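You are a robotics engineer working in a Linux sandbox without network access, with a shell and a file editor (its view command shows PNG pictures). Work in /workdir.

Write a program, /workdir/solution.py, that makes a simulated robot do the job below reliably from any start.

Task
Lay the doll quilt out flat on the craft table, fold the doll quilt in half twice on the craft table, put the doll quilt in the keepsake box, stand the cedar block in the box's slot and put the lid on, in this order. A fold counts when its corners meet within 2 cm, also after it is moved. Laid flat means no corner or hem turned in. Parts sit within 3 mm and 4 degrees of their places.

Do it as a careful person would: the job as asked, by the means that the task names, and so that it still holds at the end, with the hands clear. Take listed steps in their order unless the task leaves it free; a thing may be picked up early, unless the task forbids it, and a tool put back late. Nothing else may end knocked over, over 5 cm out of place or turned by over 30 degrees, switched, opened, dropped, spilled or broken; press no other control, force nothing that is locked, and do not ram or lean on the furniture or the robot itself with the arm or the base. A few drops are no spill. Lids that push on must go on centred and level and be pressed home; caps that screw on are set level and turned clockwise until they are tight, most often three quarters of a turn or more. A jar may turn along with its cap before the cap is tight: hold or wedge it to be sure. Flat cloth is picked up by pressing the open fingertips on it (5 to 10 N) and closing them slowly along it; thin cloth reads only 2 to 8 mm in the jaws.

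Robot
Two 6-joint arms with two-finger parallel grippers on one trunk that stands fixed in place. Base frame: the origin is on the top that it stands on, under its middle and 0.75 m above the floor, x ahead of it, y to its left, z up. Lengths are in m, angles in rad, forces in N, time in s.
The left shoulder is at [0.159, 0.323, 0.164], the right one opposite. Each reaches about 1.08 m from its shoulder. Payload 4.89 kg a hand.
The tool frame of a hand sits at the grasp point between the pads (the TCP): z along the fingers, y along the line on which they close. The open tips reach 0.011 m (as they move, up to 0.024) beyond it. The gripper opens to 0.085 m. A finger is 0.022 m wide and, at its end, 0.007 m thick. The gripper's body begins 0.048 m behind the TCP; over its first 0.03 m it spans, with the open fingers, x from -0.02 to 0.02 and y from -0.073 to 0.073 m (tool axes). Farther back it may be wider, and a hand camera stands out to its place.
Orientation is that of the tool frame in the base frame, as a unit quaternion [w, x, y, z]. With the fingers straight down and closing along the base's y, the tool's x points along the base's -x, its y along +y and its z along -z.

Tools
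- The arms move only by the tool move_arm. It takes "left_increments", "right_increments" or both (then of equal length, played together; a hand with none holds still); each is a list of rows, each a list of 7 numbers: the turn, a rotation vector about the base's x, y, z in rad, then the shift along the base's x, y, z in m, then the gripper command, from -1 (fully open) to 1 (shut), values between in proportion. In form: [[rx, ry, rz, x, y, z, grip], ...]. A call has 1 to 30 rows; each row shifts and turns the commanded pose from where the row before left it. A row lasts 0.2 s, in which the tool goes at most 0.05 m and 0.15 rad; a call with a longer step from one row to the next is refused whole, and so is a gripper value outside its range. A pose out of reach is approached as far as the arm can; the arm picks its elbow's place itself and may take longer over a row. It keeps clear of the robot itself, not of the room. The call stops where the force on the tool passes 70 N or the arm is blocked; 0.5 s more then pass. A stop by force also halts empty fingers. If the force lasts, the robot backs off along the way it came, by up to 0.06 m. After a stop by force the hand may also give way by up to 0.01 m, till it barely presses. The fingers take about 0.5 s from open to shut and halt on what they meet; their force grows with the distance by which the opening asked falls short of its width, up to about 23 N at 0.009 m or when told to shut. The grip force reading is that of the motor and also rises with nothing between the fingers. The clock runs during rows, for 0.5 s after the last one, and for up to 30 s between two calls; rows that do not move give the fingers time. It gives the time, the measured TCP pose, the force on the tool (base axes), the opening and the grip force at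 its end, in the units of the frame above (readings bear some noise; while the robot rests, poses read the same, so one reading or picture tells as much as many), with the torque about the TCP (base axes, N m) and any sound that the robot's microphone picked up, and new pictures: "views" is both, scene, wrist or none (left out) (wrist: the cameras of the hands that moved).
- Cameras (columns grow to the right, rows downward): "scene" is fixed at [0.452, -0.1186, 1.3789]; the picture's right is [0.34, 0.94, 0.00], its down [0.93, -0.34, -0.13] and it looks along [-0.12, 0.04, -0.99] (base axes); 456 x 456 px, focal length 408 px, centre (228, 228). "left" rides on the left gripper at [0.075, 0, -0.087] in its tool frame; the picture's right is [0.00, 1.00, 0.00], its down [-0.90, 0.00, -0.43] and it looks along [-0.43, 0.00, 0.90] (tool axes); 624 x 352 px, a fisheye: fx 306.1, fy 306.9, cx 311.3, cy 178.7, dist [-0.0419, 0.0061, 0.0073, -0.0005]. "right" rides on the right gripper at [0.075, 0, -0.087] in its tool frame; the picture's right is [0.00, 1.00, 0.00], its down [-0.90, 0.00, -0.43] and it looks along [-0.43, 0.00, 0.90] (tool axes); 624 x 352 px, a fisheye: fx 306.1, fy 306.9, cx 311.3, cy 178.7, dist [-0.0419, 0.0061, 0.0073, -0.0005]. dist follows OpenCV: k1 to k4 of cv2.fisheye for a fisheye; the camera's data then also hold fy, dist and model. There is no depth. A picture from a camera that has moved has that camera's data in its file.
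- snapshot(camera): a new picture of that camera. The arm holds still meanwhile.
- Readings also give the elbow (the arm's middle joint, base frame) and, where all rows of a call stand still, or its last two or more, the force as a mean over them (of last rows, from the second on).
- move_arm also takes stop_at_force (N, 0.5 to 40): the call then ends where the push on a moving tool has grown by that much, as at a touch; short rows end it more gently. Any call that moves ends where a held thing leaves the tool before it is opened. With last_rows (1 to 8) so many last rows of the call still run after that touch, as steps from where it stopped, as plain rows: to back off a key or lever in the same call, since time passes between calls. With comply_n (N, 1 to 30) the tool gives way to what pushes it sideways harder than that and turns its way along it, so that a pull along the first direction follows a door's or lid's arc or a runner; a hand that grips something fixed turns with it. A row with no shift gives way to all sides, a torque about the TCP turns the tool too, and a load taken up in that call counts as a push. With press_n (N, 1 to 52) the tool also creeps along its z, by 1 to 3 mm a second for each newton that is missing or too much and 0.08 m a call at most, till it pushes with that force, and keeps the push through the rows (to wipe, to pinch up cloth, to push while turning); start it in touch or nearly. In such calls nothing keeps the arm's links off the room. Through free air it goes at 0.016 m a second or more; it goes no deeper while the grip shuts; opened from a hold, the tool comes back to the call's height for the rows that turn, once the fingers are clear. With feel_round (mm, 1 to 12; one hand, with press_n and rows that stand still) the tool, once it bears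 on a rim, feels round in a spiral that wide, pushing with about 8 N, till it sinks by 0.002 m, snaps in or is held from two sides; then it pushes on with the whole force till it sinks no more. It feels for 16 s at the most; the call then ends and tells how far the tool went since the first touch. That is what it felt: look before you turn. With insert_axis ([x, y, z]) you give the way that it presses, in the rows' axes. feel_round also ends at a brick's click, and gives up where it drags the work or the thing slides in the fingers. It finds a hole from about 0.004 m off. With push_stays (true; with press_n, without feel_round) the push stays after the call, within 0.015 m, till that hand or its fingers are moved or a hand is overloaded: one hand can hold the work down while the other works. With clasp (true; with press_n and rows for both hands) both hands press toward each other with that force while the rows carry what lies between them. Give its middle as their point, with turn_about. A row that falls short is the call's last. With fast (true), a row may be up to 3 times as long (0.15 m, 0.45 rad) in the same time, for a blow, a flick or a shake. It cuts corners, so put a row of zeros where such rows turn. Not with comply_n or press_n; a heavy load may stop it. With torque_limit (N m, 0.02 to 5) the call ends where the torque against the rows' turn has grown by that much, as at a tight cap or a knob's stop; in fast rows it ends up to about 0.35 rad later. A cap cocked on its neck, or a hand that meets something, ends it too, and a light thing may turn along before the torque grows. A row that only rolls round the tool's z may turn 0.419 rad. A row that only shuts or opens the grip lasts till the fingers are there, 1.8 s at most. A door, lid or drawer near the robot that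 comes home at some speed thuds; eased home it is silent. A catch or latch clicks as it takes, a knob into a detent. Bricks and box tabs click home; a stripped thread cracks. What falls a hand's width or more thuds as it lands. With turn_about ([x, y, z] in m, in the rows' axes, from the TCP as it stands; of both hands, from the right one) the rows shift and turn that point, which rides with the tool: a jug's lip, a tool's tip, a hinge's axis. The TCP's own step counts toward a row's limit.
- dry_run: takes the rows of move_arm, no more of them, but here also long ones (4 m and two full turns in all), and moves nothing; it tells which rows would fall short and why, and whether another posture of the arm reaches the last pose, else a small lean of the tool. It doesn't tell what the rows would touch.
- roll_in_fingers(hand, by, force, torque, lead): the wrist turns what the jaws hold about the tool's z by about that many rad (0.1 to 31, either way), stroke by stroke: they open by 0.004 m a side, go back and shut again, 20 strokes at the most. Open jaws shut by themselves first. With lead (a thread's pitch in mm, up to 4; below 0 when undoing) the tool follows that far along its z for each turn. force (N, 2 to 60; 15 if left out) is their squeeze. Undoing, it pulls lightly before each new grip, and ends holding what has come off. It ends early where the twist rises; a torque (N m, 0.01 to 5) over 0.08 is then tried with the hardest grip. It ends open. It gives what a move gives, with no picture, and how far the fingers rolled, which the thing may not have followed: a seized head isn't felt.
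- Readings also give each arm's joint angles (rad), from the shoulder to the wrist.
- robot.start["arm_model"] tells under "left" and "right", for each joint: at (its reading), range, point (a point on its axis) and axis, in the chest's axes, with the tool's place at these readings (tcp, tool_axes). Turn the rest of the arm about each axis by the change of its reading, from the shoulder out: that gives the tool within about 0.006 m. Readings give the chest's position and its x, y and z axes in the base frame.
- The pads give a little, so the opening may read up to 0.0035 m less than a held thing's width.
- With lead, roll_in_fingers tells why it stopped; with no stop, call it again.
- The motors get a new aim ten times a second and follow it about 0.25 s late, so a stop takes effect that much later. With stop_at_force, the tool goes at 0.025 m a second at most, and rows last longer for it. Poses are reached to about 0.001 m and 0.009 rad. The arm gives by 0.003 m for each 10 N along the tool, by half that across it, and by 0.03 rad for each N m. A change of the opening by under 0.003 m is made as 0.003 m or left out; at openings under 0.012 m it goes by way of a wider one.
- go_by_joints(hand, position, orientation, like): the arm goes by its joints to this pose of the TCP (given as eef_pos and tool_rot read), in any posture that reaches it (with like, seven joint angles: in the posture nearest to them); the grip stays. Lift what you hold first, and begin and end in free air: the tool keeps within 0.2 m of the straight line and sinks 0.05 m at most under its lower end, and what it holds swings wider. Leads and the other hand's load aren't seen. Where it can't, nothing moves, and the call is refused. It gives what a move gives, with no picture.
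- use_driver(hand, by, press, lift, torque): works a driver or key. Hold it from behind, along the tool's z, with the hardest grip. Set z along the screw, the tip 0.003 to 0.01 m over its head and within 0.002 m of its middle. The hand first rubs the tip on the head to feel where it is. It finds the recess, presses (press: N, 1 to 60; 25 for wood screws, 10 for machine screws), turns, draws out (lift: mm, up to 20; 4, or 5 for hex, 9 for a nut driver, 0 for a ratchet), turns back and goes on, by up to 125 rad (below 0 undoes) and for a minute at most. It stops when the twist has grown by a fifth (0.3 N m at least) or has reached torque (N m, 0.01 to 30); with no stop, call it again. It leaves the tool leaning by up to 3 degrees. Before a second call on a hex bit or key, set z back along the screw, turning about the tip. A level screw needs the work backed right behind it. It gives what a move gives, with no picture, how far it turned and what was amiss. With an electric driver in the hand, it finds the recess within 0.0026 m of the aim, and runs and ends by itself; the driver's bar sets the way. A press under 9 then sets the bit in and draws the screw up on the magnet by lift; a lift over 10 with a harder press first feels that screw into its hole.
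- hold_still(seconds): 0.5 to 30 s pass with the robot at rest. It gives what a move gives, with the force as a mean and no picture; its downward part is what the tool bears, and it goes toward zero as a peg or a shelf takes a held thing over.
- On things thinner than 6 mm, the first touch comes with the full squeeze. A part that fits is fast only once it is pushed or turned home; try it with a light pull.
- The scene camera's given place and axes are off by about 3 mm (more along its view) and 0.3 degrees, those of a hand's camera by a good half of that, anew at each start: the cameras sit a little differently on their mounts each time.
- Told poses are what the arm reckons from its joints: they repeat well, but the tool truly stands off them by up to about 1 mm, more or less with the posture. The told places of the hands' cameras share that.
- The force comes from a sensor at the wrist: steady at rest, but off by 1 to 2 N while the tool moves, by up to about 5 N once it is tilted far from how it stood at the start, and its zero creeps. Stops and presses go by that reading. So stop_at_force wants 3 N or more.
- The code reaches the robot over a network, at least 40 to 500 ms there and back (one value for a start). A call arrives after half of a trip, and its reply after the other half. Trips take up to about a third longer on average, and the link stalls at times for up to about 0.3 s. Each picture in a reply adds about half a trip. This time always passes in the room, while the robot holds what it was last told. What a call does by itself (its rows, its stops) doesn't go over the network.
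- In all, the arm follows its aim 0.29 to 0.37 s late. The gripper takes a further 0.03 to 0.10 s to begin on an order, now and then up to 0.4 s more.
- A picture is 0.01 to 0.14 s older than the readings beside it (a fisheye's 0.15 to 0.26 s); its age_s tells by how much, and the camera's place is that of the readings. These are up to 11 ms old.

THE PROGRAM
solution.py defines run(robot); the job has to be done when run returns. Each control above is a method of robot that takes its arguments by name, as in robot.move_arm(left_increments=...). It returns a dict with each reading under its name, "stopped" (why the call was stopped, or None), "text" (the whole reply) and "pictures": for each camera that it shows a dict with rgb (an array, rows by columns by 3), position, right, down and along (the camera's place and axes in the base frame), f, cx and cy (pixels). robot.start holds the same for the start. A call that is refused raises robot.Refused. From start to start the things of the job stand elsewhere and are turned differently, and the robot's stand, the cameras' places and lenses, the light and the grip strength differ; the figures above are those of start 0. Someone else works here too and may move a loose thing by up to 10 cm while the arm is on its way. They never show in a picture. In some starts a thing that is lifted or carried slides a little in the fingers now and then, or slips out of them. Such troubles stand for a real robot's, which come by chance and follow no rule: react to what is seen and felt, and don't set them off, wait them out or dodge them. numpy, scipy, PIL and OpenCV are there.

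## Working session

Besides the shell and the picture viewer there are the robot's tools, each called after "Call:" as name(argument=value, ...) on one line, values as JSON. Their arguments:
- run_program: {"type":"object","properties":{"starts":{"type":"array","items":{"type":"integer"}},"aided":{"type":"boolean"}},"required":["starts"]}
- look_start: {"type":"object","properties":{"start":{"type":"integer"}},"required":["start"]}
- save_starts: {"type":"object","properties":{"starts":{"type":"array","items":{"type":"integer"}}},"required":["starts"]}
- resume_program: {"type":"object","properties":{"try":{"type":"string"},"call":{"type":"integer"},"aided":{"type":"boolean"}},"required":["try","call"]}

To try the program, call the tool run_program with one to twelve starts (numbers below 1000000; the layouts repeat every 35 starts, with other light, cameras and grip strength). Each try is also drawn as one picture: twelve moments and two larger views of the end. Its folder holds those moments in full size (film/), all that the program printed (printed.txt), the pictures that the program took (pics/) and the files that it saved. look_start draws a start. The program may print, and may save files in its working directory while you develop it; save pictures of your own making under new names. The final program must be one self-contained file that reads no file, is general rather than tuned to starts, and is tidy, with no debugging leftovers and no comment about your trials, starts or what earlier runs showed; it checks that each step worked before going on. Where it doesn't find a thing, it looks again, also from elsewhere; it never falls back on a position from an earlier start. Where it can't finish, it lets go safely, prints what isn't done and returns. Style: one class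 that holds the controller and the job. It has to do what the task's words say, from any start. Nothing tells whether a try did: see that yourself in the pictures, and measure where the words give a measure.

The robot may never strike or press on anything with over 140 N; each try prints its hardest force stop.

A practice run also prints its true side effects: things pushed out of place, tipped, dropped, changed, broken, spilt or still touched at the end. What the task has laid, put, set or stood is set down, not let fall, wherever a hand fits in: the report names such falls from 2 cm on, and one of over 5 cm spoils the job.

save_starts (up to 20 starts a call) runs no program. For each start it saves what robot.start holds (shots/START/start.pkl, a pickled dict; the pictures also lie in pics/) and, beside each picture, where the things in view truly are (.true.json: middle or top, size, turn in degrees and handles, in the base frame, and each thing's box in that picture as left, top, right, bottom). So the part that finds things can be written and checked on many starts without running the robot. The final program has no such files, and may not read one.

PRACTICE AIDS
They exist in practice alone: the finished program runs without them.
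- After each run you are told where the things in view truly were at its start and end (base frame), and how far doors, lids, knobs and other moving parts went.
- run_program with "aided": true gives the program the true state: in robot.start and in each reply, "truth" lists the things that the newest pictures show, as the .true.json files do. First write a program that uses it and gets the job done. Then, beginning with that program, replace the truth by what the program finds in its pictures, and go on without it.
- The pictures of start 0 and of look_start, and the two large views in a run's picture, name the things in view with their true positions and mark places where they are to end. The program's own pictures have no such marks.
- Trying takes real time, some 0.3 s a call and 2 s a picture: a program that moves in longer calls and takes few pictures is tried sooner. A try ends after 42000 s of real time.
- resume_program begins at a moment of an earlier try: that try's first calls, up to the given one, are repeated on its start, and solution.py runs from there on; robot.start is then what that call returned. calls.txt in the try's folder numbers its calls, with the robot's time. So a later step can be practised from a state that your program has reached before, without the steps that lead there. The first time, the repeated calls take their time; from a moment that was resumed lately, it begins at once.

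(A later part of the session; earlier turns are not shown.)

```bash
cd /workdir; cat src/30_cameras.py src/45_find_quilt.py
```

```text
    # ------------------------------------------------------------------ cameras

    @staticmethod
    def project(picture, points):
        offset = points - picture["position"]
        x, y, z = (offset @ picture[axis] for axis in ("right", "down", "along"))
        radius = np.hypot(x, y) + 1e-12
        angle = np.minimum(np.arctan2(radius, z), 1.5)
        scale = angle * np.polyval([*picture["dist"][::-1], 1], angle ** 2) / radius
        return np.stack([picture["cx"] + picture["f"] * x * scale,
                         picture["cy"] + picture["fy"] * y * scale], -1) - 0.5

    def sample(self, picture, points, z):
        """(redness, blueness, brightness) against the table's at points of a level plane; 0 if unseen."""
        points = np.concatenate([points, np.full(points.shape[:-1] + (1,), z)], -1)
        pixels = self.project(picture, points).astype(np.float32).reshape(len(points), -1, 2)
        return cv2.remap(picture["colour"], pixels, None, cv2.INTER_LINEAR).reshape(points.shape)

    @staticmethod
    def grid(centre, half, step):
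        offsets = [np.arange(-h, h + step / 2, step) for h in np.broadcast_to(half, 2)]
        return np.asarray(centre[:2]) + np.stack(np.meshgrid(*offsets, indexing="ij"), -1)

    def develop(self, hand, picture):
        """Adds to a picture its colours as log ratios, with the camera's tint of the table taken off."""
        for key in ("position", "right", "down", "along"):
            picture[key] = np.asarray(picture[key], float)
        log = np.log(cv2.GaussianBlur(picture["rgb"].astype(np.float32), (0, 0), 0.6) + 8)
        red, green, blue = np.moveaxis(log, -1, 0)
        picture["colour"] = np.dstack([red - green, blue - green, green])
        if hand not in self.tint:
            seen = self.sample(picture, self.grid((0.38, 0.08), (0.28, 0.52), 0.005), 0).reshape(-1, 3)
            glare = seen[:, 0] + seen[:, 2] > np.log(254)
            seen = seen[(seen[:, 0] < 0.27) & (seen[:, 1] < 0) & (seen[:, 2] > 4.2) & ~glare]
            self.tint[hand] = np.median(seen, 0)
        picture["colour"] -= self.tint[hand]
        return picture

    def snap(self, hand):
        self.state = self.robot.hold_still(seconds=0.5)
        return self.develop(hand, dict(self.robot.snapshot(camera=hand)["pictures"][hand]))

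    def look(self, hand, spot, height, spin=None):
        """A picture from straight above the spot, which then lies clear of the open fingers."""
        spin = self.spin_for(hand, spot, self.heading(hand, spot) + 90 * SIDE[hand] if spin is None else spin)
        lean = 13 * unit(spin)
        position = np.array([*spot[:2], height]) - attitude(spin, *lean) @ CAMERA_MOUNT
        self.travel({hand: [*position, spin, *lean]}, height=min(0.2, position[2]), jaw=OPEN)
        return self.snap(hand)

    @staticmethod
    def wood(colour):
        red, blue = colour[..., 0], colour[..., 1]
        return np.clip(np.minimum(red + blue, 3 * red) / 0.2, 0, 1)
    # ------------------------------------------------------------------ seeing the quilt

    def cloth_map(self, picture, centre, half, step, z=0.003):
        """A plan view of the quilt: its red binding, its blue border and all that it covers."""
        points = self.grid(centre, half, step)
        redness, blueness, _ = np.moveaxis(self.sample(picture, points, z), -1, 0)
        rays = np.insert(points, 2, z, -1) - picture["position"]
        clear = (rays @ picture["down"] < 0.14 * (rays @ picture["along"])) & (points[..., 0] > 0.12)
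        red = np.clip(np.minimum(redness, 0.74 * (redness + blueness)) / 0.65, 0, 1) * clear
        blue = np.clip(np.minimum(blueness, 0.6 * (blueness - redness)) / 0.46, 0, 1) * clear
        tinted = np.uint8((blueness > 0.045) & clear | (red > 0.45))
        disc = np.uint8(length(self.grid((0, 0), round(0.004 / step), 1)) < 0.004 / step + 0.5)
        count, labels = cv2.connectedComponents(cv2.morphologyEx(tinted, cv2.MORPH_CLOSE, disc))
        vivid = np.bincount(labels.ravel(), (np.maximum(red, blue) > 0.6).ravel(), count + 1)[1:]
        covered = binary_fill_holes(labels == 1 + vivid.argmax()) & (vivid.max() * step ** 2 > 0.0002)
        return SimpleNamespace(points=points, step=step, red=red, blue=blue, covered=covered)

    @staticmethod
    def read(view, layer, points):
        """The values of one of a plan view's layers at these points."""
        index = (np.asarray(points) - view.points[0, 0]) / view.step
        return map_coordinates(np.float32(layer), np.moveaxis(index, -1, 0), order=1)

    def find_hems(self, view):
        """Points on the edge wherever a thin red binding runs beside the border, with outward bearings."""
        offsets = self.grid((0, 0), round(0.026 / view.step) * view.step, view.step)

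        def band(layer, outward, inner, outer):
            inside = np.minimum(0.007 - np.abs(offsets @ unit(outward + 90)),
                                (outer - inner) / 2 - np.abs(offsets @ unit(outward) - (outer + inner) / 2))
            kernel = np.clip(inside / view.step + 0.5, 0, 1)
            return cv2.filter2D(layer, -1, kernel / kernel.sum(), borderType=cv2.BORDER_CONSTANT)

        turns = np.arange(0, 360, 7.5)
        binding = np.array([band(view.red, turn, -0.006, 0) - band(view.red, turn, 0.002, 0.008) for turn in turns])
        border = np.array([band(view.blue, turn, -0.02, -0.008) - 0.3 for turn in turns])
        scores = np.sqrt(binding.clip(0) * border.clip(0))
        score, outward = scores.max(0), turns[scores.argmax(0)]
        ridge = np.all([score >= self.read(view, score, view.points + side * view.step * unit(outward))
                        for side in (-1, 1)], 0)
        order = np.argsort(-score[ridge])[:np.sum(score[ridge] > 0.27)]
        points, outward, chosen = view.points[ridge][order], outward[ridge][order], []
        for i, point in enumerate(points):
            if np.all(length(points[chosen] - point) > 0.006):
                chosen.append(i)
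        points, outward = points[chosen], outward[chosen]
        offset = points - points[:, None]
        in_line = ((length(offset) < 0.014) & (np.abs(wrap(outward - outward[:, None])) < 20)
                   & (np.abs((offset * unit(outward)).sum(-1)) < 0.003))
        return points[in_line.sum(1) > 1], outward[in_line.sum(1) > 1]

    def find_corners(self, view, points, outward):
        """The quilt's own corners: red tips at which two hems meet."""
        normals, tips = unit(outward), []
        turn = wrap(outward - outward[:, None])
        for i, j in np.argwhere((turn > 65) & (turn < 130) & (length(points - points[:, None]) < 0.05)):
            tip = np.linalg.solve(normals[[i, j]], (normals * points).sum(1)[[i, j]])
            arms = (tip - points[i]) @ unit(outward[i] + 90), (points[j] - tip) @ unit(outward[j] + 90)
            middle = unit(outward[i] + turn[i, j] / 2)
            binding = np.linspace(tip - 0.005 * middle, points[[i, j]] - 0.003 * normals[[i, j]], 6)
            if (0.016 < min(arms) and max(arms) < 0.04 and self.read(view, view.red, binding).min() > 0.3
                    and self.read(view, view.red, binding[-1] + 1.5 * (tip - points[[i, j]])).max() < 0.3
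                    and self.read(view, view.blue, [tip - 0.021 * middle])[0] > 0.55):
                tips.append(tip)
        tips, corners = np.reshape(tips, (-1, 2)), []
        while len(tips):
            near = length(tips - tips[0]) < 0.02
            corners.append(np.median(tips[near], 0))
            tips = tips[~near]
        return np.reshape(corners, (-1, 2))

    def see_quilt(self, picture, centre, half, step):
        view = self.cloth_map(picture, centre, half, step)
        view.hem, view.outward = self.find_hems(view)
        view.corners = self.find_corners(view, view.hem, view.outward)
        return view

    def survey(self):
        """The whole quilt, seen from high above it."""
        aim = WORK
        for other in ((0.45, 0.3), (0.45, -0.2), WORK, WORK, WORK, WORK):
            hand = "left" if aim[1] > -0.03 else "right"
            view = self.see_quilt(self.look(hand, aim, 0.63, 90 * SIDE[hand]), aim, (0.33, 0.25), 0.002)
            seen = view.points[view.covered]
            if len(seen):
                other = WORK[0], (seen[:, 1].min() + seen[:, 1].max()) / 2
                if np.abs(seen[:, 1] - aim[1]).max() < 0.22 or abs(other[1] - aim[1]) < 0.01:
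                    return view
            self.park(hand)
            aim = np.array(other)
        raise RuntimeError("the quilt was not found")

    @staticmethod
    def flat_corners(view):
        """The four corners, anticlockwise, if the quilt lies open with all of its hem showing."""
        if len(view.corners) != 4:
            return None
        corners = view.corners[np.argsort(bearing(view.corners - view.corners.mean(0)))]
        for start, end, opposite in zip(corners, np.roll(corners, -1, 0), np.roll(corners, 2, 0)):
            hem = view.hem[np.abs(wrap(view.outward + 90 - bearing(end - start))) < 25]
            line = np.linspace(start, end, 32)[2:-2]
            if (abs(length(end - start) - QUILT) > 0.012 or abs(length(opposite - start) - QUILT * 2 ** 0.5) > 0.02
                    or np.min(length(line[:, None] - hem), 1, initial=1).max() > 0.013):
                return None
        return corners

    def hem_quality(self, view):
        """For each hem point, how good a hold it is: it sticks out, with room for a finger and bare table beyond."""
        offset = view.hem - view.hem[:, None]
        along = (offset * unit(view.outward + 90)[:, None]).sum(-1)
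        along *= (length(offset) < 0.022) & (np.abs(wrap(view.outward - view.outward[:, None])) < 30)
        corner = np.min(length(view.hem[:, None] - view.corners), 1, initial=1)
        room = np.minimum(np.max(along, 1, initial=0), np.max(-along, 1, initial=0)) > 0.005
        heap = binary_fill_holes(cv2.morphologyEx(np.uint8(view.covered), cv2.MORPH_CLOSE, np.ones((9, 9), np.uint8)))
        around = self.read(view, cv2.GaussianBlur(np.float32(heap), (0, 0), 0.03 / view.step), view.hem)
        beyond = self.read(view, heap, view.hem + 0.012 * unit(view.outward))
        return (0.25 * (0.45 - around) - 0.03 * (~room & (corner > 0.03)) - 0.05 * beyond
                - 1.0 * ((corner < 0.019) | (gap(self.box, view.hem) < 0.04)))

    @staticmethod
    def hem_spans(view):
        """For two hem points, the way anticlockwise along one hem from the first to the second, less its doubt."""
        offset = view.hem - view.hem[:, None]
        way, bend = length(offset), np.abs(wrap(view.outward - view.outward[:, None]))
        ahead = unit(view.outward + 90)
        linked = ((np.minimum((offset * ahead).sum(-1), (offset * ahead[:, None]).sum(-1)) > 0.35 * way)
                  & (way < 0.1) & (bend < np.minimum(25 + 1000 * way, 85)))
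        for corner in view.corners:
            along, across = ((unit(view.outward + turn) * (corner - view.hem)).sum(1) for turn in (90, 0))
            along *= np.abs(across) < 0.004 + 0.2 * np.abs(along)
            linked &= ~((along[:, None] > 0) & (way > along[:, None]) | (along < 0) & (way > -along))
        doubt = 0.5 * np.maximum(way - 0.02, 0) + 0.001 * np.maximum(bend - 25, 0)
        plain, doubted = (np.minimum(shortest_path(cost * linked), 9) for cost in (way, way + doubt))
        askew = np.maximum(*(np.abs(wrap(bearing(offset) - 90 - turn)) for turn in (view.outward, view.outward[:, None])))
        return np.where(plain < QUILT - 0.02, 2 * plain - doubted - 0.004 * np.maximum(askew - 55, 0), -9)

    @staticmethod
    def reaches(hand, points):
        """Whether the hand can work at these points of the table."""
        own, other = (length(points - ARM_BASE * [1, side * SIDE[hand]]) for side in (1, -1))
        return (own > 0.3) & (own < 0.88) & (other > 0.33) & (length(points) > 0.19)

    def choose_holds(self, view, luck):
        """Where to take the hem, as {hand: (point, outward bearing, spin)}, and which way to lay the quilt.

        Two points far apart on one hem are best. `luck` blurs the choice, so that it does not repeat.
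        """
        quality = self.hem_quality(view) + luck * self.random.normal(size=len(view.hem))
        usable = {hand: quality - ~self.reaches(hand, view.hem) for hand in HANDS}
        spans, offset = self.hem_spans(view), view.hem[:, None] - view.hem
        swing = np.abs(wrap(bearing(offset) - 90))
        options = []
        for toward, span in ((-1, spans), (1, spans.T - 0.02)):
            score = (span + usable["left"][:, None] + usable["right"] - 0.0003 * swing
                     - (swing > 105) - (length(offset) < 0.15))
            if score.size and score.max() > 0.08:
                options.append((score.max(), toward, dict(zip(HANDS, np.unravel_index(score.argmax(), score.shape)))))
        for hand in HANDS:
            score = usable[hand] + 0.005 * np.sign(SIDE[hand] * (view.hem[:, 1] - WORK[1]))
            if score.size and score.max() > -0.5:
                toward = -1 if abs(wrap(view.outward[score.argmax()])) > 80 else 1
                options.append((score.max() - 0.1, toward, {hand: score.argmax()}))
        _, toward, chosen = max(options, key=lambda option: option[0], default=(0, -1, {}))
        return {hand: (view.hem[i], view.outward[i],
                       self.spin_for(hand, view.hem[i], view.outward[i] - 90 * toward * SIDE[hand]))
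                for hand, i in chosen.items()}, toward

    def confirm_hem(self, hand, point, outward):
        """The hem point and its outward bearing, seen anew by the hand that hovers over it."""
        view = self.see_quilt(self.snap(hand), point, 0.06, 0.001)
        for corner in view.corners:
            if length(corner - point) < 0.035:
                point = corner + CORNER_HOLD * unit(bearing(point - corner))
        off = length(view.hem - point) + (np.abs(wrap(view.outward - outward)) > 35)
        if np.min(off, initial=1) > 0.02:
            raise RuntimeError("the hem is not where it was seen")
        near = off < off.min() + 0.008
        outward = bearing(unit(view.outward[near]).mean(0))
        return point + unit(outward) * np.median((view.hem[near] - point) @ unit(outward)), outward
```

```bash
cd /workdir; cat src/50_quilt_steps.py src/70_job.py; cat solution.py; cat dev/build.py dev/harness.py
```

```text
    # ------------------------------------------------------------------ handling the quilt

    def has_cloth(self, hand):
        return self.jaw[hand] == 0 and 0.0017 < self.opening(hand) < 0.01

    def pinch_edges(self, holds, width=0.034, thickness=0.003, end=7, bias=0.005):
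        """For each {hand: (point on an edge, outward bearing, spin)}, sweeps the edge up between the fingers.

        The inner finger presses the cloth down and stays; the outer one bears on the table and closes.
        """
        level, step_up = {hand: 0.035 for hand in holds}, {hand: thickness for hand in holds}

        def at(hand, opening):
            point, outward, spin = holds[hand]
            out = unit(outward)
            lean = out * np.degrees(np.arcsin(step_up[hand] / (opening + 0.007)))
            return self.tip_at(point - out * (width - 0.004), level[hand] + step_up[hand] / 2, spin, lean, opening, -out)

        def load(hand):
            force, torque = self.wrench(hand) - zero[hand]
            return force[2], np.array([-torque[1], torque[0]]) @ unit(holds[hand][1]) / max(force[2], 3)

        self.move({hand: at(hand, width) for hand in holds}, jaw=width, wait=2)
        zero = {hand: self.wrench(hand) for hand in holds}
        for hand in holds:
            before = self.pose(hand)[2]
            self.touch(hand, 0.045)
            level[hand] += self.pose(hand)[2] - before
        for trial in range(4):
            loads = {hand: load(hand) for hand in holds}
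            if trial and all(abs(force - 10) < 2.5 and abs(lever - bias) < 0.008 for force, lever in loads.values()):
                break
            steps = {}
            for hand, (force, lever) in loads.items():
                start = at(hand, width)
                level[hand] -= 0.0003 * (10 - force)
                step_up[hand] -= 0.02 * np.clip(lever - bias, -0.03, 0.03) * (trial > 0)
                steps[hand] = [(start, width)] + [(at(hand, width), width)] * 3
            self.play(steps)
        self.robot.note('  edge', {h: np.round([level[h] * 1000, step_up[h] * 1000, load(h)[0], load(h)[1] * 1000], 1).tolist() for h in holds})
        # The arm answers later than the fingers, so its rows lead theirs by one.
        openings = np.linspace(width, 0.013, round((width - 0.013) / 0.004) + 1)
        self.play({hand: [(at(hand, ahead) + [0, 0, 1e-5 * i, 0, 0, 0], opening) for i, (ahead, opening)
                          in enumerate(zip([*openings, 0.013], [width, *openings]))] for hand in holds})
        steps = {}
        for hand in holds:
            start = self.pose(hand)
            eased = start + [*unit(holds[hand][1]) * -0.005, 0.0003 * (load(hand)[0] - end), 0, 0, 0]
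            steps[hand] = [(start, 0.013)] + [(eased, 0.013)] * 2 + [(eased + [0, 0, 1e-4, 0, 0, 0], 0)] * 3
        self.play(steps)
        self.try_move({hand: self.shifted(hand, z=0.004) * [1, 1, 1, 1, 0, 0] for hand in holds}, wait=1)
        self.robot.note('  pinched', {h: self.opening(h) for h in holds})

    def take_hem(self, holds):
        """Takes the hem at these points, each hand trying again till it has a good hold."""
        for width in (0.034, 0.038, 0.034, 0.044):
            missing = {hand: hold for hand, hold in holds.items() if not self.has_cloth(hand)}
            if not missing:
                return
            if any(self.jaw[hand] == 0 for hand in missing):
                self.grip(missing, width, rows=2)
            self.travel({hand: [*point, 0.11, spin, 0, 0] for hand, (point, _, spin) in missing.items()},
                        height=0.11 if len(missing) < len(holds) else 0.16, jaw=width)
            for hand, (point, outward, spin) in missing.items():
                self.robot.tag = 'close'
                point, outward = self.confirm_hem(hand, point, outward)
                missing[hand] = point, outward, self.spin_for(hand, point, spin + wrap(outward - spin - 90, 180))
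            self.pinch_edges(missing, width)
        if not all(map(self.has_cloth, holds)):
            raise RuntimeError("the hem did not stay in the fingers")

    @staticmethod
    def abreast(hands, middle, z, spread, across=90):
        """Upright poses side by side, the left hand at the bearing `across` from the right, cameras outward."""
        return {hand: np.array([*(middle + SIDE[hand] * spread / 2 * unit(across)), z,
                                across - 180 * (hand == "left"), 0, 0]) for hand in hands}

    def move_through(self, stations, **options):
        self.move({hand: [station[hand] for station in stations] for hand in stations[0]}, **options)

    def stretch(self, widest):
        """Draws the left hand away from the right till the cloth between them is taut; gives their distance."""
        offset = (self.pose("left") - self.pose("right"))[:2]
        away = unit(bearing(offset)) * max(widest - length(offset), 0.001)
        self.try_move({"left": self.shifted("left", *away)}, stop_at_force=3)
        return length((self.pose("left") - self.pose("right"))[:2])

    def slip_off(self, hands, way):
        """Opens a little and sweeps on, which also wipes the held edge flat."""
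        self.grip(hands, 0.02, rows=2)
        self.try_move({hand: self.shifted(hand, *0.03 * way, 0.015) for hand in hands}, speed=0.08)
        self.try_move({hand: self.shifted(hand, z=0.1) for hand in hands})

    def spread_out(self, hands, toward):
        """Lifts the quilt till it hangs, and draws it out over the table along x."""
        spread = 0.12
        self.move({hand: self.shifted(hand, z=0.03) for hand in hands}, speed=0.1)
        if len(hands) == 2:
            offset = (self.pose("left") - self.pose("right"))[:2]
            middle, spread = (self.pose("left") + self.pose("right"))[:2] / 2, length(offset)
            across = 90 + wrap(bearing(offset) - 90)
            goal = np.array([WORK[0] - 0.08 * toward, WORK[1] + (spread - 0.33) / 4])
            self.move_through([self.abreast(hands, middle + (goal - middle) * t, 0.06 + 0.12 * t, spread,
                                            across + (90 - across) * t) for t in np.linspace(0.2, 1, 5)], speed=0.12)
            spread = self.stretch(QUILT - 0.015)
        self.robot.note('  spread', spread)
        stations = [self.abreast(hands, WORK + [toward * along, 0], z, spread) for along, z in (
            (-0.12, 0.38), (-0.21, 0.42), (-0.205, 0.385), (-0.15, 0.345), (-0.05, 0.27), (0.09, 0.13),
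            (0.175, 0.04), (0.205, 0.031))]
        self.move_through(stations, speed=0.12)
        self.slip_off(hands, np.array([toward, 0]))

    def flatten(self):
        """Spreads the quilt out till it lies flat, and gives its corners."""
        for attempt in range(self.dev_rounds):
            self.robot.tag = 'survey'
            view = self.survey()
            corners = self.flat_corners(view)
            self.robot.note('survey', self.robot.n, self.state['clock'], self.robot.quilt(), 'corners', len(view.corners), 'flat', corners is not None)
            if corners is not None:
                return corners
            holds, toward = self.choose_holds(view, 0.003 * attempt)
            self.robot.keep((holds, toward))
            try:
                self.park(*(hand for hand in HANDS if hand not in holds))
                self.take_hem(holds)
                self.spread_out(list(holds), toward)
            except RuntimeError as error:
                print("Spreading the quilt again:", error)
                self.let_go()
            self.park("right")
        raise RuntimeError("the quilt could not be laid flat")
    # ------------------------------------------------------------------ the job

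    def let_go(self):
        """Sets down whatever the hands hold and draws them back."""
        laden = [hand for hand in HANDS if self.jaw[hand] == 0 and 0.0005 < self.opening(hand) < 0.012]
        if laden and self.pose(laden[0])[2] > 0.07:
            over = np.clip(WORK - np.mean([self.pose(hand)[:2] for hand in laden], 0), -0.1, 0.1)
            self.try_move({hand: self.shifted(hand, *over, 0.06 - self.pose(hand)[2]) for hand in laden}, speed=0.12)
        for hand in HANDS:
            if self.jaw[hand] == 0 and self.opening(hand) > 0.012:
                self.touch(hand, self.pose(hand)[2])
        for hand in HANDS:
            self.grip([hand], min(OPEN, self.opening(hand) + 0.02))
        self.try_move({hand: self.shifted(hand, z=max(0, 0.15 - self.pose(hand)[2])) for hand in HANDS}, speed=0.1)
        self.park(*HANDS)

    def persist(self, step, tries):
        for _ in range(tries):
            try:
                return step()
            except RuntimeError as error:
                print("Trying again:", error)
                self.let_go()
        raise RuntimeError("too many tries")
import sys;sys.path.insert(0,'/workdir/dev')
from pinch import *
@guarded
def run(robot):
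    R,J=resume(robot)
    def S(t):
        R.tag=t
        for h in HANDS: R.snapshot(camera=h)
        print(t,st(J,'left'),st(J,'right'),R.truth['doll quilt']['own_corners'],R.quilt())
    S('down');J.grip(HANDS,0.02,rows=2);S('open')
    J.try_move({h:J.shifted(h,0.03,0,0.015) for h in HANDS},speed=0.08);S('swept')
    J.try_move({h:J.shifted(h,z=0.1) for h in HANDS});S('up')
    J.grip(HANDS,OPEN);S('wide')
import glob
open('/workdir/dev/job.py','w').write('\n'.join(open(f).read() for f in sorted(glob.glob('/workdir/src/*.py'))))
import sys,pickle,time;sys.path.insert(0,'/workdir/dev')
from job import *
import job
np.set_printoptions(precision=3,suppress=True,linewidth=200)
def variant():
    f='/workdir/dev/counter';n=int(open(f).read());open(f,'w').write(str(n+1));return n
class Spy:
    def __init__(s,r): s.r=r;s.start=r.start;s.Refused=r.Refused;s.truth={};s.n=0;s.tag='';s.log=open('log.txt','w')
    def note(s,*a): print(*a,file=s.log,flush=True)
    def quilt(s):
        q=s.truth.get('doll quilt')
        return q and (q['lies_open'],q['top_z'])
    def keep(s,o): pickle.dump(o,open(f'k{s.n:02d}.pkl','wb'))
    def __getattr__(s,name):
        def f(**k):
            o=getattr(s.r,name)(**k)
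            for t in o.get('truth') or []:
                if 'centre' in t: s.truth[t['name']]=t
            if name=='snapshot':
                s.n+=1;pickle.dump(o,open(f'p{s.n:02d}_{s.tag}.pkl','wb'))
            for l in o['text'].split('\n'):
                if 'reach' in l or 'sound' in l or 'heard' in l: s.note('   !',s.n,s.tag,l[:160])
            if o.get('stopped') and 'as was asked' not in o['stopped']: s.note('   stopped',s.n,s.tag,o['stopped'][:120])
            return o
        return f
def err(J,name,place,period=180):
    t=J.robot.truth.get(name)
    return t and np.round([*(place[:2]-t['centre'][:2])*1000,wrap(place[2]-t['yaw'],period)],1)
def st(J,h): return f"{h[0]} {J.pose(h)} f{J.state[h+'_wrist_force']} t{J.state[h+'_torque']} w{J.opening(h)}"

def guarded(f):
    import traceback
    def run(robot):
        try: f(robot)
        except Exception as e: print('EXC',repr(e)[:150],[f'{x.name}:{x.lineno}' for x in traceback.extract_tb(e.__traceback__)][-5:])
    return run
def clear_quilt(J):
    c=J.robot.truth['doll quilt']['centre'];J.travel({'right':[c[0],c[1],0.07,90,0,0]},jaw=OPEN);J.touch('right',0.045,6);J.grip(['right'],0)
    J.try_move({'right':[[c[0],c[1],0.12,90,0,0],[0.25,-0.05,0.12,90,0,0],[0.2,-0.1,0.06,90,0,0]]});J.grip(['right'],OPEN);J.park('right')
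```

```bash
cd /workdir; cat src/60_rigid_steps.py; cat src/40_find_rigid.py
```

```text
    # ------------------------------------------------------------------ box, lid and block

    def slide_box(self, goal):
        """Takes the box by a long wall and slides it to the goal."""
        for _ in range(5):
            self.find_box()
            turn = wrap(goal[2] - self.box[2], 180)
            if length(goal[:2] - self.box[:2]) < 0.015 and abs(turn) < 5:
                return
            outward = self.box[2] + (180 if abs(wrap(self.box[2] + turn / 2)) > 90 else 0)
            spin = self.spin_for("right", self.box, outward + 90 + turn / 2, 180) - turn / 2
            path = [[*(self.box[:2] + (goal[:2] - self.box[:2]) * min(1, 2 * t)
                       + unit(outward + turn * t) * (BOX_HALF[0] - 0.004)), RIM_Z - 0.004, spin + turn * t, 0, 0]
                    for t in np.linspace(0, 1, 9)]
            self.travel({"right": np.add(path[0], [0, 0, 0.04, 0, 0, 0])}, jaw=0.035)
            if not self.touch("right", 0.04, force=8):
                self.grip(["right"], 0)
                if 0.004 < self.opening("right") < 0.014:
                    self.try_move({"right": path[1:]}, speed=0.06)
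                    self.box = np.array([*goal[:2], self.box[2] + turn])
                self.grip(["right"], 0.035)
            self.move({"right": self.shifted("right", z=0.08)})
        raise RuntimeError("the box could not be slid to its place")

    def make_room(self):
        """Moves the box, and the lid if need be, off the part of the table on which the quilt is spread."""
        self.slide_box(BOX_ASIDE)
        self.park("right")
        self.find_lid()
        if placed(self.lid, BOX_HALF * [(1, 1), (1, -1), (-1, 1), (-1, -1)])[:, 1].min() < WORK[1] + 0.225:
            turn = wrap(-self.lid[2], 90)
            self.take_knob("left", [*self.lid[:2], LID_Z + KNOB], self.heading("left", self.lid))
            self.lay_lid("left", LID_ASIDE, turn, 0.1)
            self.find_lid()

    def set_down(self, hand, depth, width):
        """Lowers what the hand holds till it is borne, lets go and draws back."""
        if not self.touch(hand, depth):
            raise RuntimeError("nothing bore what was being set down")
        self.release(hand, width)

    def release(self, hand, width):
        self.grip([hand], width)
        self.move({hand: self.shifted(hand, *attitude(*self.pose(hand)[3:])[:, 2] * -0.07)}, speed=0.1)

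    def take_block(self, hand, middle, axes):
        """Grips the block, and gives the lean at which it then stands upright."""
        axes = axes * np.copysign(1, axes[2])
        top = axes[2].argmax()
        across = 1 if top == 0 else 0
        spin = self.spin_for(hand, middle, bearing(axes[:, across]) + 90, 180)
        lean = unit(bearing(axes[:, top])) * np.degrees(np.arccos(min(axes[2, top], 1)))
        lean *= length(lean) > 9 and gap(self.box, middle) > 0
        if top != 2:
            middle, lean = middle - 0.003 * axes[:, top], lean - 20 * unit(spin)
        pose = self.tip_at(middle[:2], middle[2], spin, lean, BLOCK[across])
        above = pose - [*attitude(*pose[3:])[:, 2] * 0.035, 0, 0, 0]
        self.travel({hand: above}, height=0.13, jaw=BLOCK[across] + 0.018)
        self.try_move({hand: pose}, stop_at_force=5)
        if self.pose(hand)[2] > pose[2] + 0.008:
            raise RuntimeError("the fingers met something over the block")
        self.grip([hand], 0)
        if abs(self.opening(hand) - BLOCK[across]) > 0.004:
            raise RuntimeError("the cedar block is not in the fingers")
        return 0 if top == 2 else 70

    def stand_block(self, hand, lean, height):
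        """Stands the held block upright where both hands reach it."""
        width = self.opening(hand)
        goal = self.tip_at(HANDOVER, BLOCK[2] / 2 + 0.014, 0, (lean, 0), width)
        self.travel({hand: goal}, height=height, speed=0.12)
        self.set_down(hand, 0.03, width + 0.02)

    def put_block(self):
        """Stands the cedar block in the box's slot."""
        if self.block_is_slotted():
            return
        self.park("right")
        hand, block = self.find_block()
        self.robot.note('block', block[0], block[1][2], np.round(self.dev_fit, 1), self.robot.truth['cedar block'])
        if hand == "left" or abs(block[1][2, 2]) < 0.98 or gap(self.box, block[0]) < 0.05:
            self.stand_block(hand, self.take_block(hand, *block), 0.095 if hand == "left" else 0.125)
            self.park(hand)
            block = self.measure_block("right", HANDOVER)
            if block is None or abs(block[1][2, 2]) < 0.98:
                raise RuntimeError("the cedar block does not stand where it was set down")
        self.find_box(exact=True)
        self.take_block("right", *block)
        z = self.pose("right")[2] + FLOOR_Z
        slot = placed(self.box, (0, SLOT_OFFSET))
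        spin = self.spin_for("right", slot, self.box[2] + 90, 180)
        self.travel({"right": [*slot, z + 0.065, spin, 0, 0]}, height=z + 0.075, speed=0.1, wait=2)
        self.touch("right", 0.07)
        self.robot.note('touch', self.pose("right")[2] - z)
        if 0.008 < self.pose("right")[2] - z < 0.03:
            self.play({"right": [(self.pose("right"), 0)] * 3}, press_n=8, feel_round=5)
            self.robot.note('felt', self.pose("right")[2] - z)
        if self.pose("right")[2] - z > 0.008 or not self.state["stopped"]:
            self.stand_block("right", 0, 0.125)
            raise RuntimeError("the cedar block did not go into the slot")
        self.release("right", BLOCK[0] + 0.012)
        if not self.block_is_slotted():
            raise RuntimeError("the cedar block is not in the slot")

    def take_knob(self, hand, top, spin):
        """Takes the lid by its knob, whose top is at this point."""
        self.travel({hand: [*top[:2], top[2] + 0.035, spin, 0, 0]}, jaw=0.05)
        self.touch(hand, 0.039, force=8)
        if self.pose(hand)[2] > top[2] + 0.013:
            raise RuntimeError("the fingers met something over the lid")
        self.grip([hand], 0)
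        if not 0.02 < self.opening(hand) < 0.04:
            raise RuntimeError("the lid's knob is not in the fingers")

    def carry_lid(self, hand, goal, height):
        try:
            self.travel({hand: goal}, height=height, speed=0.1, wait=2)
        finally:
            self.lid = self.pose(hand)[:2]

    def lay_lid(self, hand, point, turn, height):
        """Carries the held lid to this point of the table, turning it on the way, and lays it down."""
        self.carry_lid(hand, [*point[:2], LID_Z + KNOB + 0.02, self.pose(hand)[3] + turn, 0, 0], height)
        self.set_down(hand, 0.035, 0.05)
        self.park(hand)

    def free_lid(self):
        """Lays a lid that has come to rest against the box, or askew on it, flat on the table."""
        hand = "left" if self.lid[1] > 0.1 else "right"
        top = self.find_knob(hand, self.lid)
        self.take_knob(hand, top, self.spin_for(hand, top, bearing(self.box[:2] - top[:2]) + 90, 180))
        self.lay_lid(hand, (0.36, max(0.28, self.box[1] + 0.42)), 0, 0.17)

    def seat_lid(self, z, spin):
        """Dips one corner of the held lid into the box, pushes it against both walls and levels it."""
        first, second = (np.array([*unit(spin + turn), 0, 0, 0, 0]) for turn in (45, 135))
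        over = np.array([*self.box[:2], z + 0.024, spin, *2 * unit(spin + 90)])
        self.carry_lid("left", over - 0.003 * (first + second), z + 0.035)
        self.touch("left", 0.022)
        pose = self.pose("left")
        self.try_move({"left": [pose + 0.009 * first, pose + 0.009 * (first + second)]}, speed=0.008, wait=2)
        pose = self.pose("left") - 0.002 * (first + second)
        self.try_move({"left": [*pose[:2], pose[2] - 0.009, spin, 0, 0]}, speed=0.008, wait=2)
        self.try_move({"left": self.shifted("left", z=0.002)}, wait=2)
        self.release("left", 0.05)

    def put_lid(self):
        """Sets the lid on the box."""
        try:
            self.find_lid(exact=True)
        except RuntimeError:
            self.park("left")
            self.free_lid()
            self.find_lid(exact=True)
        self.park("left")
        self.find_box(exact=True)
        self.park("right")
        rest, turn = self.lid, wrap(self.box[2] - self.lid[2], 180)
        middle = self.heading("left", (self.lid + self.box) / 2) - turn / 2
        spin = middle + wrap(self.lid[2] + 45 - middle, 90)
        self.take_knob("left", [*self.lid[:2], LID_Z + KNOB], spin)
        self.seat_lid(self.pose("left")[2] + LID_RISE, spin + turn)
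        self.grip(["left"], 0)
        self.touch("left", 0.06, force=8)
        top = self.pose("left")[:3] - [0, 0, self.overhang(0)]
        self.robot.note("knob", top)
        self.move({"left": self.shifted("left", z=0.03)})
        rise = top[2] - (LID_Z + LID_RISE + KNOB)
        if rise > 0.002:
            self.take_knob("left", top, spin + turn)
            self.lay_lid("left", rest, -turn, top[2] + 0.025)
        if abs(rise) > 0.002:
            raise RuntimeError("the lid is not home on the box")
    # ------------------------------------------------------------------ finding box, lid and block

    def match_outline(self, picture, z, spot):
        """The rough place of the box's or the lid's outline near the spot, or None."""
        points = self.grid(spot, 0.44, 0.005)
        wood = self.wood(self.sample(picture, points, z)) * (points[..., 0] > 0.12)
        offsets = self.grid((0, 0), 0.23, 0.005)
        best, score = None, 0.4
        for yaw in range(0, 180, 5):
            beyond = gap(np.array([0, 0, yaw]), offsets)
            inner, outer = (beyond < 0) & (beyond > -0.03), (beyond > 0) & (beyond < 0.02)
            match = cv2.filter2D(wood, -1, inner / inner.sum() - outer / outer.sum(),
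                                 borderType=cv2.BORDER_CONSTANT)
            match[length(points - spot[:2]) > 0.25] = 0
            if match.max() > score:
                best, score = np.array([*points.reshape(-1, 2)[match.argmax()], yaw]), match.max()
        return best

    def fit_outline(self, picture, z, place):
        """Fits the outline's four edges; gives the place and the share of the edges that agree."""
        normals = np.repeat([(1, 0), (-1, 0), (0, 1), (0, -1)], 20, 0)
        tangents = normals[:, ::-1] * [-1, 1]
        edge = (normals + tangents * np.tile(np.linspace(-0.9, 0.9, 20), 4)[:, None]) * BOX_HALF
        model = np.column_stack([normals, (tangents * -edge).sum(1), np.ones(len(edge))])
        for reach in (0.02, 0.008):
            across = np.arange(-reach, reach, 0.0005)
            points = (edge[:, None, None] + normals[:, None, None] * across[:, None, None]
                      + tangents[:, None, None] * np.linspace(-0.005, 0.005, 7)[:, None])
            colour = self.sample(picture, placed(place, points), z).mean(2)
            profile = np.clip(colour[..., 0] + colour[..., 1], -0.05, 0.35)
            slope = cv2.GaussianBlur(-np.gradient(profile, axis=1), (13, 1), 2.5)
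            found = across[slope.argmax(1)]
            fit = least_squares(lambda p: model @ p - found, np.zeros(4), loss="cauchy", f_scale=0.001)
            place = np.array([*placed(place, fit.x[:2]), place[2] + np.degrees(fit.x[2])])
        self.dev_grow = fit.x[3]
        return place, np.mean((np.abs(fit.fun) < 0.002) & (slope.max(1) > 0.005)) * (abs(fit.x[3]) < 0.006)

    def has_knob(self, picture, z, place):
        ring = unit(np.arange(0, 360, 15))[None]
        knob, beside, around = (self.sample(picture, place[:2] + ring * radius, z + KNOB)[0]
                                for radius in (0.009, 0.026, 0.07))
        return (np.median(beside, 0) - np.median(knob, 0))[:2].sum() > 0.1 and np.mean(self.wood(around) > 0.3) > 0.7

    def toward_slot(self, picture, box):
        """The empty box's place, with the yaw chosen so that the slot lies on its +y side."""
        points = self.grid((0, SLOT_OFFSET), (0.036, 0.007), 0.001)

        def crossings(place):
            shade = np.median(self.sample(picture, placed(place, points), SLOT_Z)[..., 2], 1)
            return np.sum((shade[2:] - shade[:-2]) ** 2)

        return max(box, box + [0, 0, 180], key=crossings)

    def find(self, hand, spot, lid, z, exact=False):
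        """The place of the lid or the box whose outline lies at height z, looked for about the spot.

        An exact place is the mean of two views half a turn apart, in which the errors of the
        camera's mounting cancel.
        """
        for step in ((0, 0), (0.06, -0.12), (0.06, 0.12), (0, 0)):
            aim, spin = np.asarray(spot[:2]) + step, None
            for _ in range(3):
                picture = self.look(hand, aim, z + 0.4, spin)
                place = self.match_outline(picture, z, aim)
                if place is None:
                    break
                place, share = self.fit_outline(picture, z, place)
                if share > 0.6 and length(place[:2] - aim) < 0.07 and self.has_knob(picture, z, place) == lid:
                    if len(spot) > 2:
                        place[2] = spot[2] + wrap(place[2] - spot[2], 180)
                    elif not lid:
                        place = self.toward_slot(picture, place)
                    if not exact:
                        return place
                    views = [self.fit_outline(self.look(hand, place, z + 0.36, place[2] + turn), z, place)
                             for turn in (0, 180)]
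                    if min(share for _, share in views) > 0.6:
                        return np.mean([place for place, _ in views], 0)
                aim, spin = place[:2], self.spin_for(hand, place, place[2], 180)
        raise RuntimeError("the %s was not found" % ("lid" if lid else "box"))

    def find_box(self, exact=False):
        self.box = self.find("right", self.box, False, RIM_Z, exact)

    def find_lid(self, exact=False):
        self.lid = self.find("left", self.lid, True, LID_Z, exact)

    def find_knob(self, hand, spot):
        """The top of the lid's knob, which also tells where a lid is that does not lie flat."""
        pictures = [self.look(hand, spot[:2] + 0.07 * unit(turn), 0.38) for turn in (0, 120, 240)]
        points, levels = self.grid(spot, 0.22, 0.002), np.arange(0.04, 0.115, 0.004)
        radius = length(self.grid((0, 0), 0.04, 0.002))
        knob, around = radius < 0.013, (radius > 0.018) & (radius < 0.04)
        match = np.array([np.min([cv2.filter2D(self.sample(picture, points, z)[..., :2].sum(-1), -1,
                                               around / around.sum() - knob / knob.sum())
                                  for picture in pictures], 0) for z in levels])
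        if match.max() < 0.1:
            raise RuntimeError("the lid's knob was not found")
        level, row, column = np.unravel_index(match.argmax(), match.shape)
        return np.array([*points[row, column], levels[level]])

    def block_pixels(self, picture, spot, within):
        """The pixels of the cedar-coloured patch of the block's size nearest to the spot, or None."""
        scale = length(picture["position"] - [*spot[:2], 0.03]) / picture["f"]
        red, blue, bright = np.moveaxis(picture["colour"], -1, 0)
        glare = np.clip((picture["rgb"][..., 0] - 235.0) / 15, 0, 1)
        cedar = (np.minimum(red - 0.04, red + blue / 2) > 0.11 - 0.11 * glare) & (blue < 0.08)
        # Against the box or the lid, the block shows only by being lighter than the wood around it.
        wood = np.zeros(red.shape, np.float32)
        for place, z in ((self.lid, 0), (self.lid, LID_Z), (self.box, 0), (self.box, RIM_Z)):
            points = placed(place, self.grid((0, 0), BOX_HALF + 0.003, 0.002)).reshape(-1, 2)
            pixels = self.project(picture, np.insert(points, 2, z, 1)).astype(np.int32)
            cv2.polylines(wood, pixels[:, None, None].repeat(2, 1), False, 1, 5)
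        wood *= (red > -0.02) & (blue < 0.08)
        glow = np.maximum(red + 0.6 * bright - 0.3 * blue, -0.2)
        usual = cv2.GaussianBlur(np.dstack([glow * wood, wood]), (0, 0), 0.035 / scale)
        cedar &= (wood == 0) | (glow > usual[..., 0] / (usual[..., 1] + 1e-6) + 0.13)
        count, labels, stats, middles = cv2.connectedComponentsWithStats(cv2.erode(np.uint8(cedar), np.ones((4, 4))))
        area = stats[:, cv2.CC_STAT_AREA] * scale ** 2
        off = length(middles - self.project(picture, np.array([*spot[:2], 0.03]))) * scale
        fitting = [i for i in range(1, count) if 0.0002 < area[i] < 0.005 and off[i] < within]
        if not fitting:
            return None
        # The patch is grown through glare and shade up to the next edge.
        away = cv2.distanceTransform(np.uint8(labels != min(fitting, key=off.__getitem__)), cv2.DIST_L2, 3)
        unsure = (away < 4) | (away * scale < 0.035) & ((glare > 0.3) & (red + blue > -0.12) | (wood > 0))
        seeds = np.where(away == 0, 1, np.where(unsure, 0, 2)).astype(np.int32)
        return np.argwhere(cv2.watershed(np.ascontiguousarray(picture["rgb"]), seeds) == 1)[:, ::-1]

    def fit_block(self, views, spot):
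        """The block's middle and axes (length, thickness, height) that match its outline in all views."""
        corners = BLOCK / 2 * np.array([(i, j, k) for i in (-1, 1) for j in (-1, 1) for k in (-1, 1)])
        directions = unit(np.arange(0, 360, 15)).T
        extents = [(pixels @ directions).max(0) for _, pixels in views]
        ground = 0.014 if max(gap(self.box, spot) < 0, gap(self.lid, spot) < 0) else 0.002

        def middle(p):
            return np.array([*p[:2] * 0.1, ground + np.abs(Rotation.from_rotvec(p[2:5]).as_matrix()[2]) @ BLOCK / 2])

        def misfit(p):
            points = middle(p) + Rotation.from_rotvec(p[2:5]).apply(corners)
            return np.concatenate([((self.project(picture, points) + p[6:]) @ directions).max(0) + p[5] - extent
                                   for (picture, _), extent in zip(views, extents)])

        guesses = [Rotation.from_euler("ZXY", [yaw, *tip], degrees=True).as_rotvec()
                   for yaw in range(0, 180, 45) for tip in ((0, 0), (90, 0), (0, 90))]
        fit = min((least_squares(misfit, [*spot * 10, *guess, 0, 0, 0], loss="soft_l1", max_nfev=40)
                   for guess in guesses), key=lambda fit: fit.cost)
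        fit = least_squares(misfit, fit.x, loss="cauchy", max_nfev=40)
        self.dev_fit = np.median(np.abs(fit.fun)), *fit.x[5:]
        if np.median(np.abs(fit.fun)) > 2 or abs(fit.x[5]) > 6:
            return None
        return middle(fit.x), Rotation.from_rotvec(fit.x[2:5]).as_matrix()

    def measure_block(self, hand, spot):
        """The block's middle and axes from views round the spot, or None."""
        views = []
        for turn in (-135, -45, 45, 135):
            self.travel({hand: [*spot, 0.19, self.heading(hand, spot) + turn, 0, 0]}, jaw=OPEN)
            picture = self.snap(hand)
            pixels = self.block_pixels(picture, spot, 0.04)
            if pixels is not None:
                views.append((picture, pixels))
        return self.fit_block(views, spot) if len(views) > 1 else None

    def find_block(self):
        """The hand that reaches the block, and the block's middle and axes."""
        for hand, place in (("left", (0.6, 0.38)), ("right", HANDOVER), ("right", self.box[:2]),
                            ("left", (0.5, 0.25)), ("right", (0.3, -0.15))):
            picture = self.look(hand, place, 0.42)
            pixels = self.block_pixels(picture, place, 0.25)
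            if pixels is not None:
                points = self.grid(place, 0.35, 0.003).reshape(-1, 2)
                off = length(self.project(picture, np.insert(points, 2, 0.025, 1)) - pixels.mean(0))
                spot = points[off.argmin()]
                nearer = "left" if spot[1] > HANDOVER[1] + 0.05 else "right"
                if nearer != hand:
                    self.park(hand)
                hand = nearer
                block = self.measure_block(hand, spot)
                if block is not None:
                    return hand, block
            self.park(hand)
        raise RuntimeError("the cedar block was not found")

    def block_is_slotted(self):
        """Whether a light face of the block's size hides the slot, which is dark when empty."""
        self.find_box()
        picture = self.look("right", placed(self.box, (0, SLOT_OFFSET)), 0.3)
        top, *beside = (np.median(self.sample(picture, placed(self.box, self.grid(
            (x, SLOT_OFFSET), (0.018, 0.004), 0.002)), FLOOR_Z + BLOCK[2]) @ [1, 0, 1]) for x in (0, -0.055, 0.055))
        self.robot.note("slotted", top - np.mean(beside), top, np.array(beside))
        return top > np.mean(beside) + 0.13
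```

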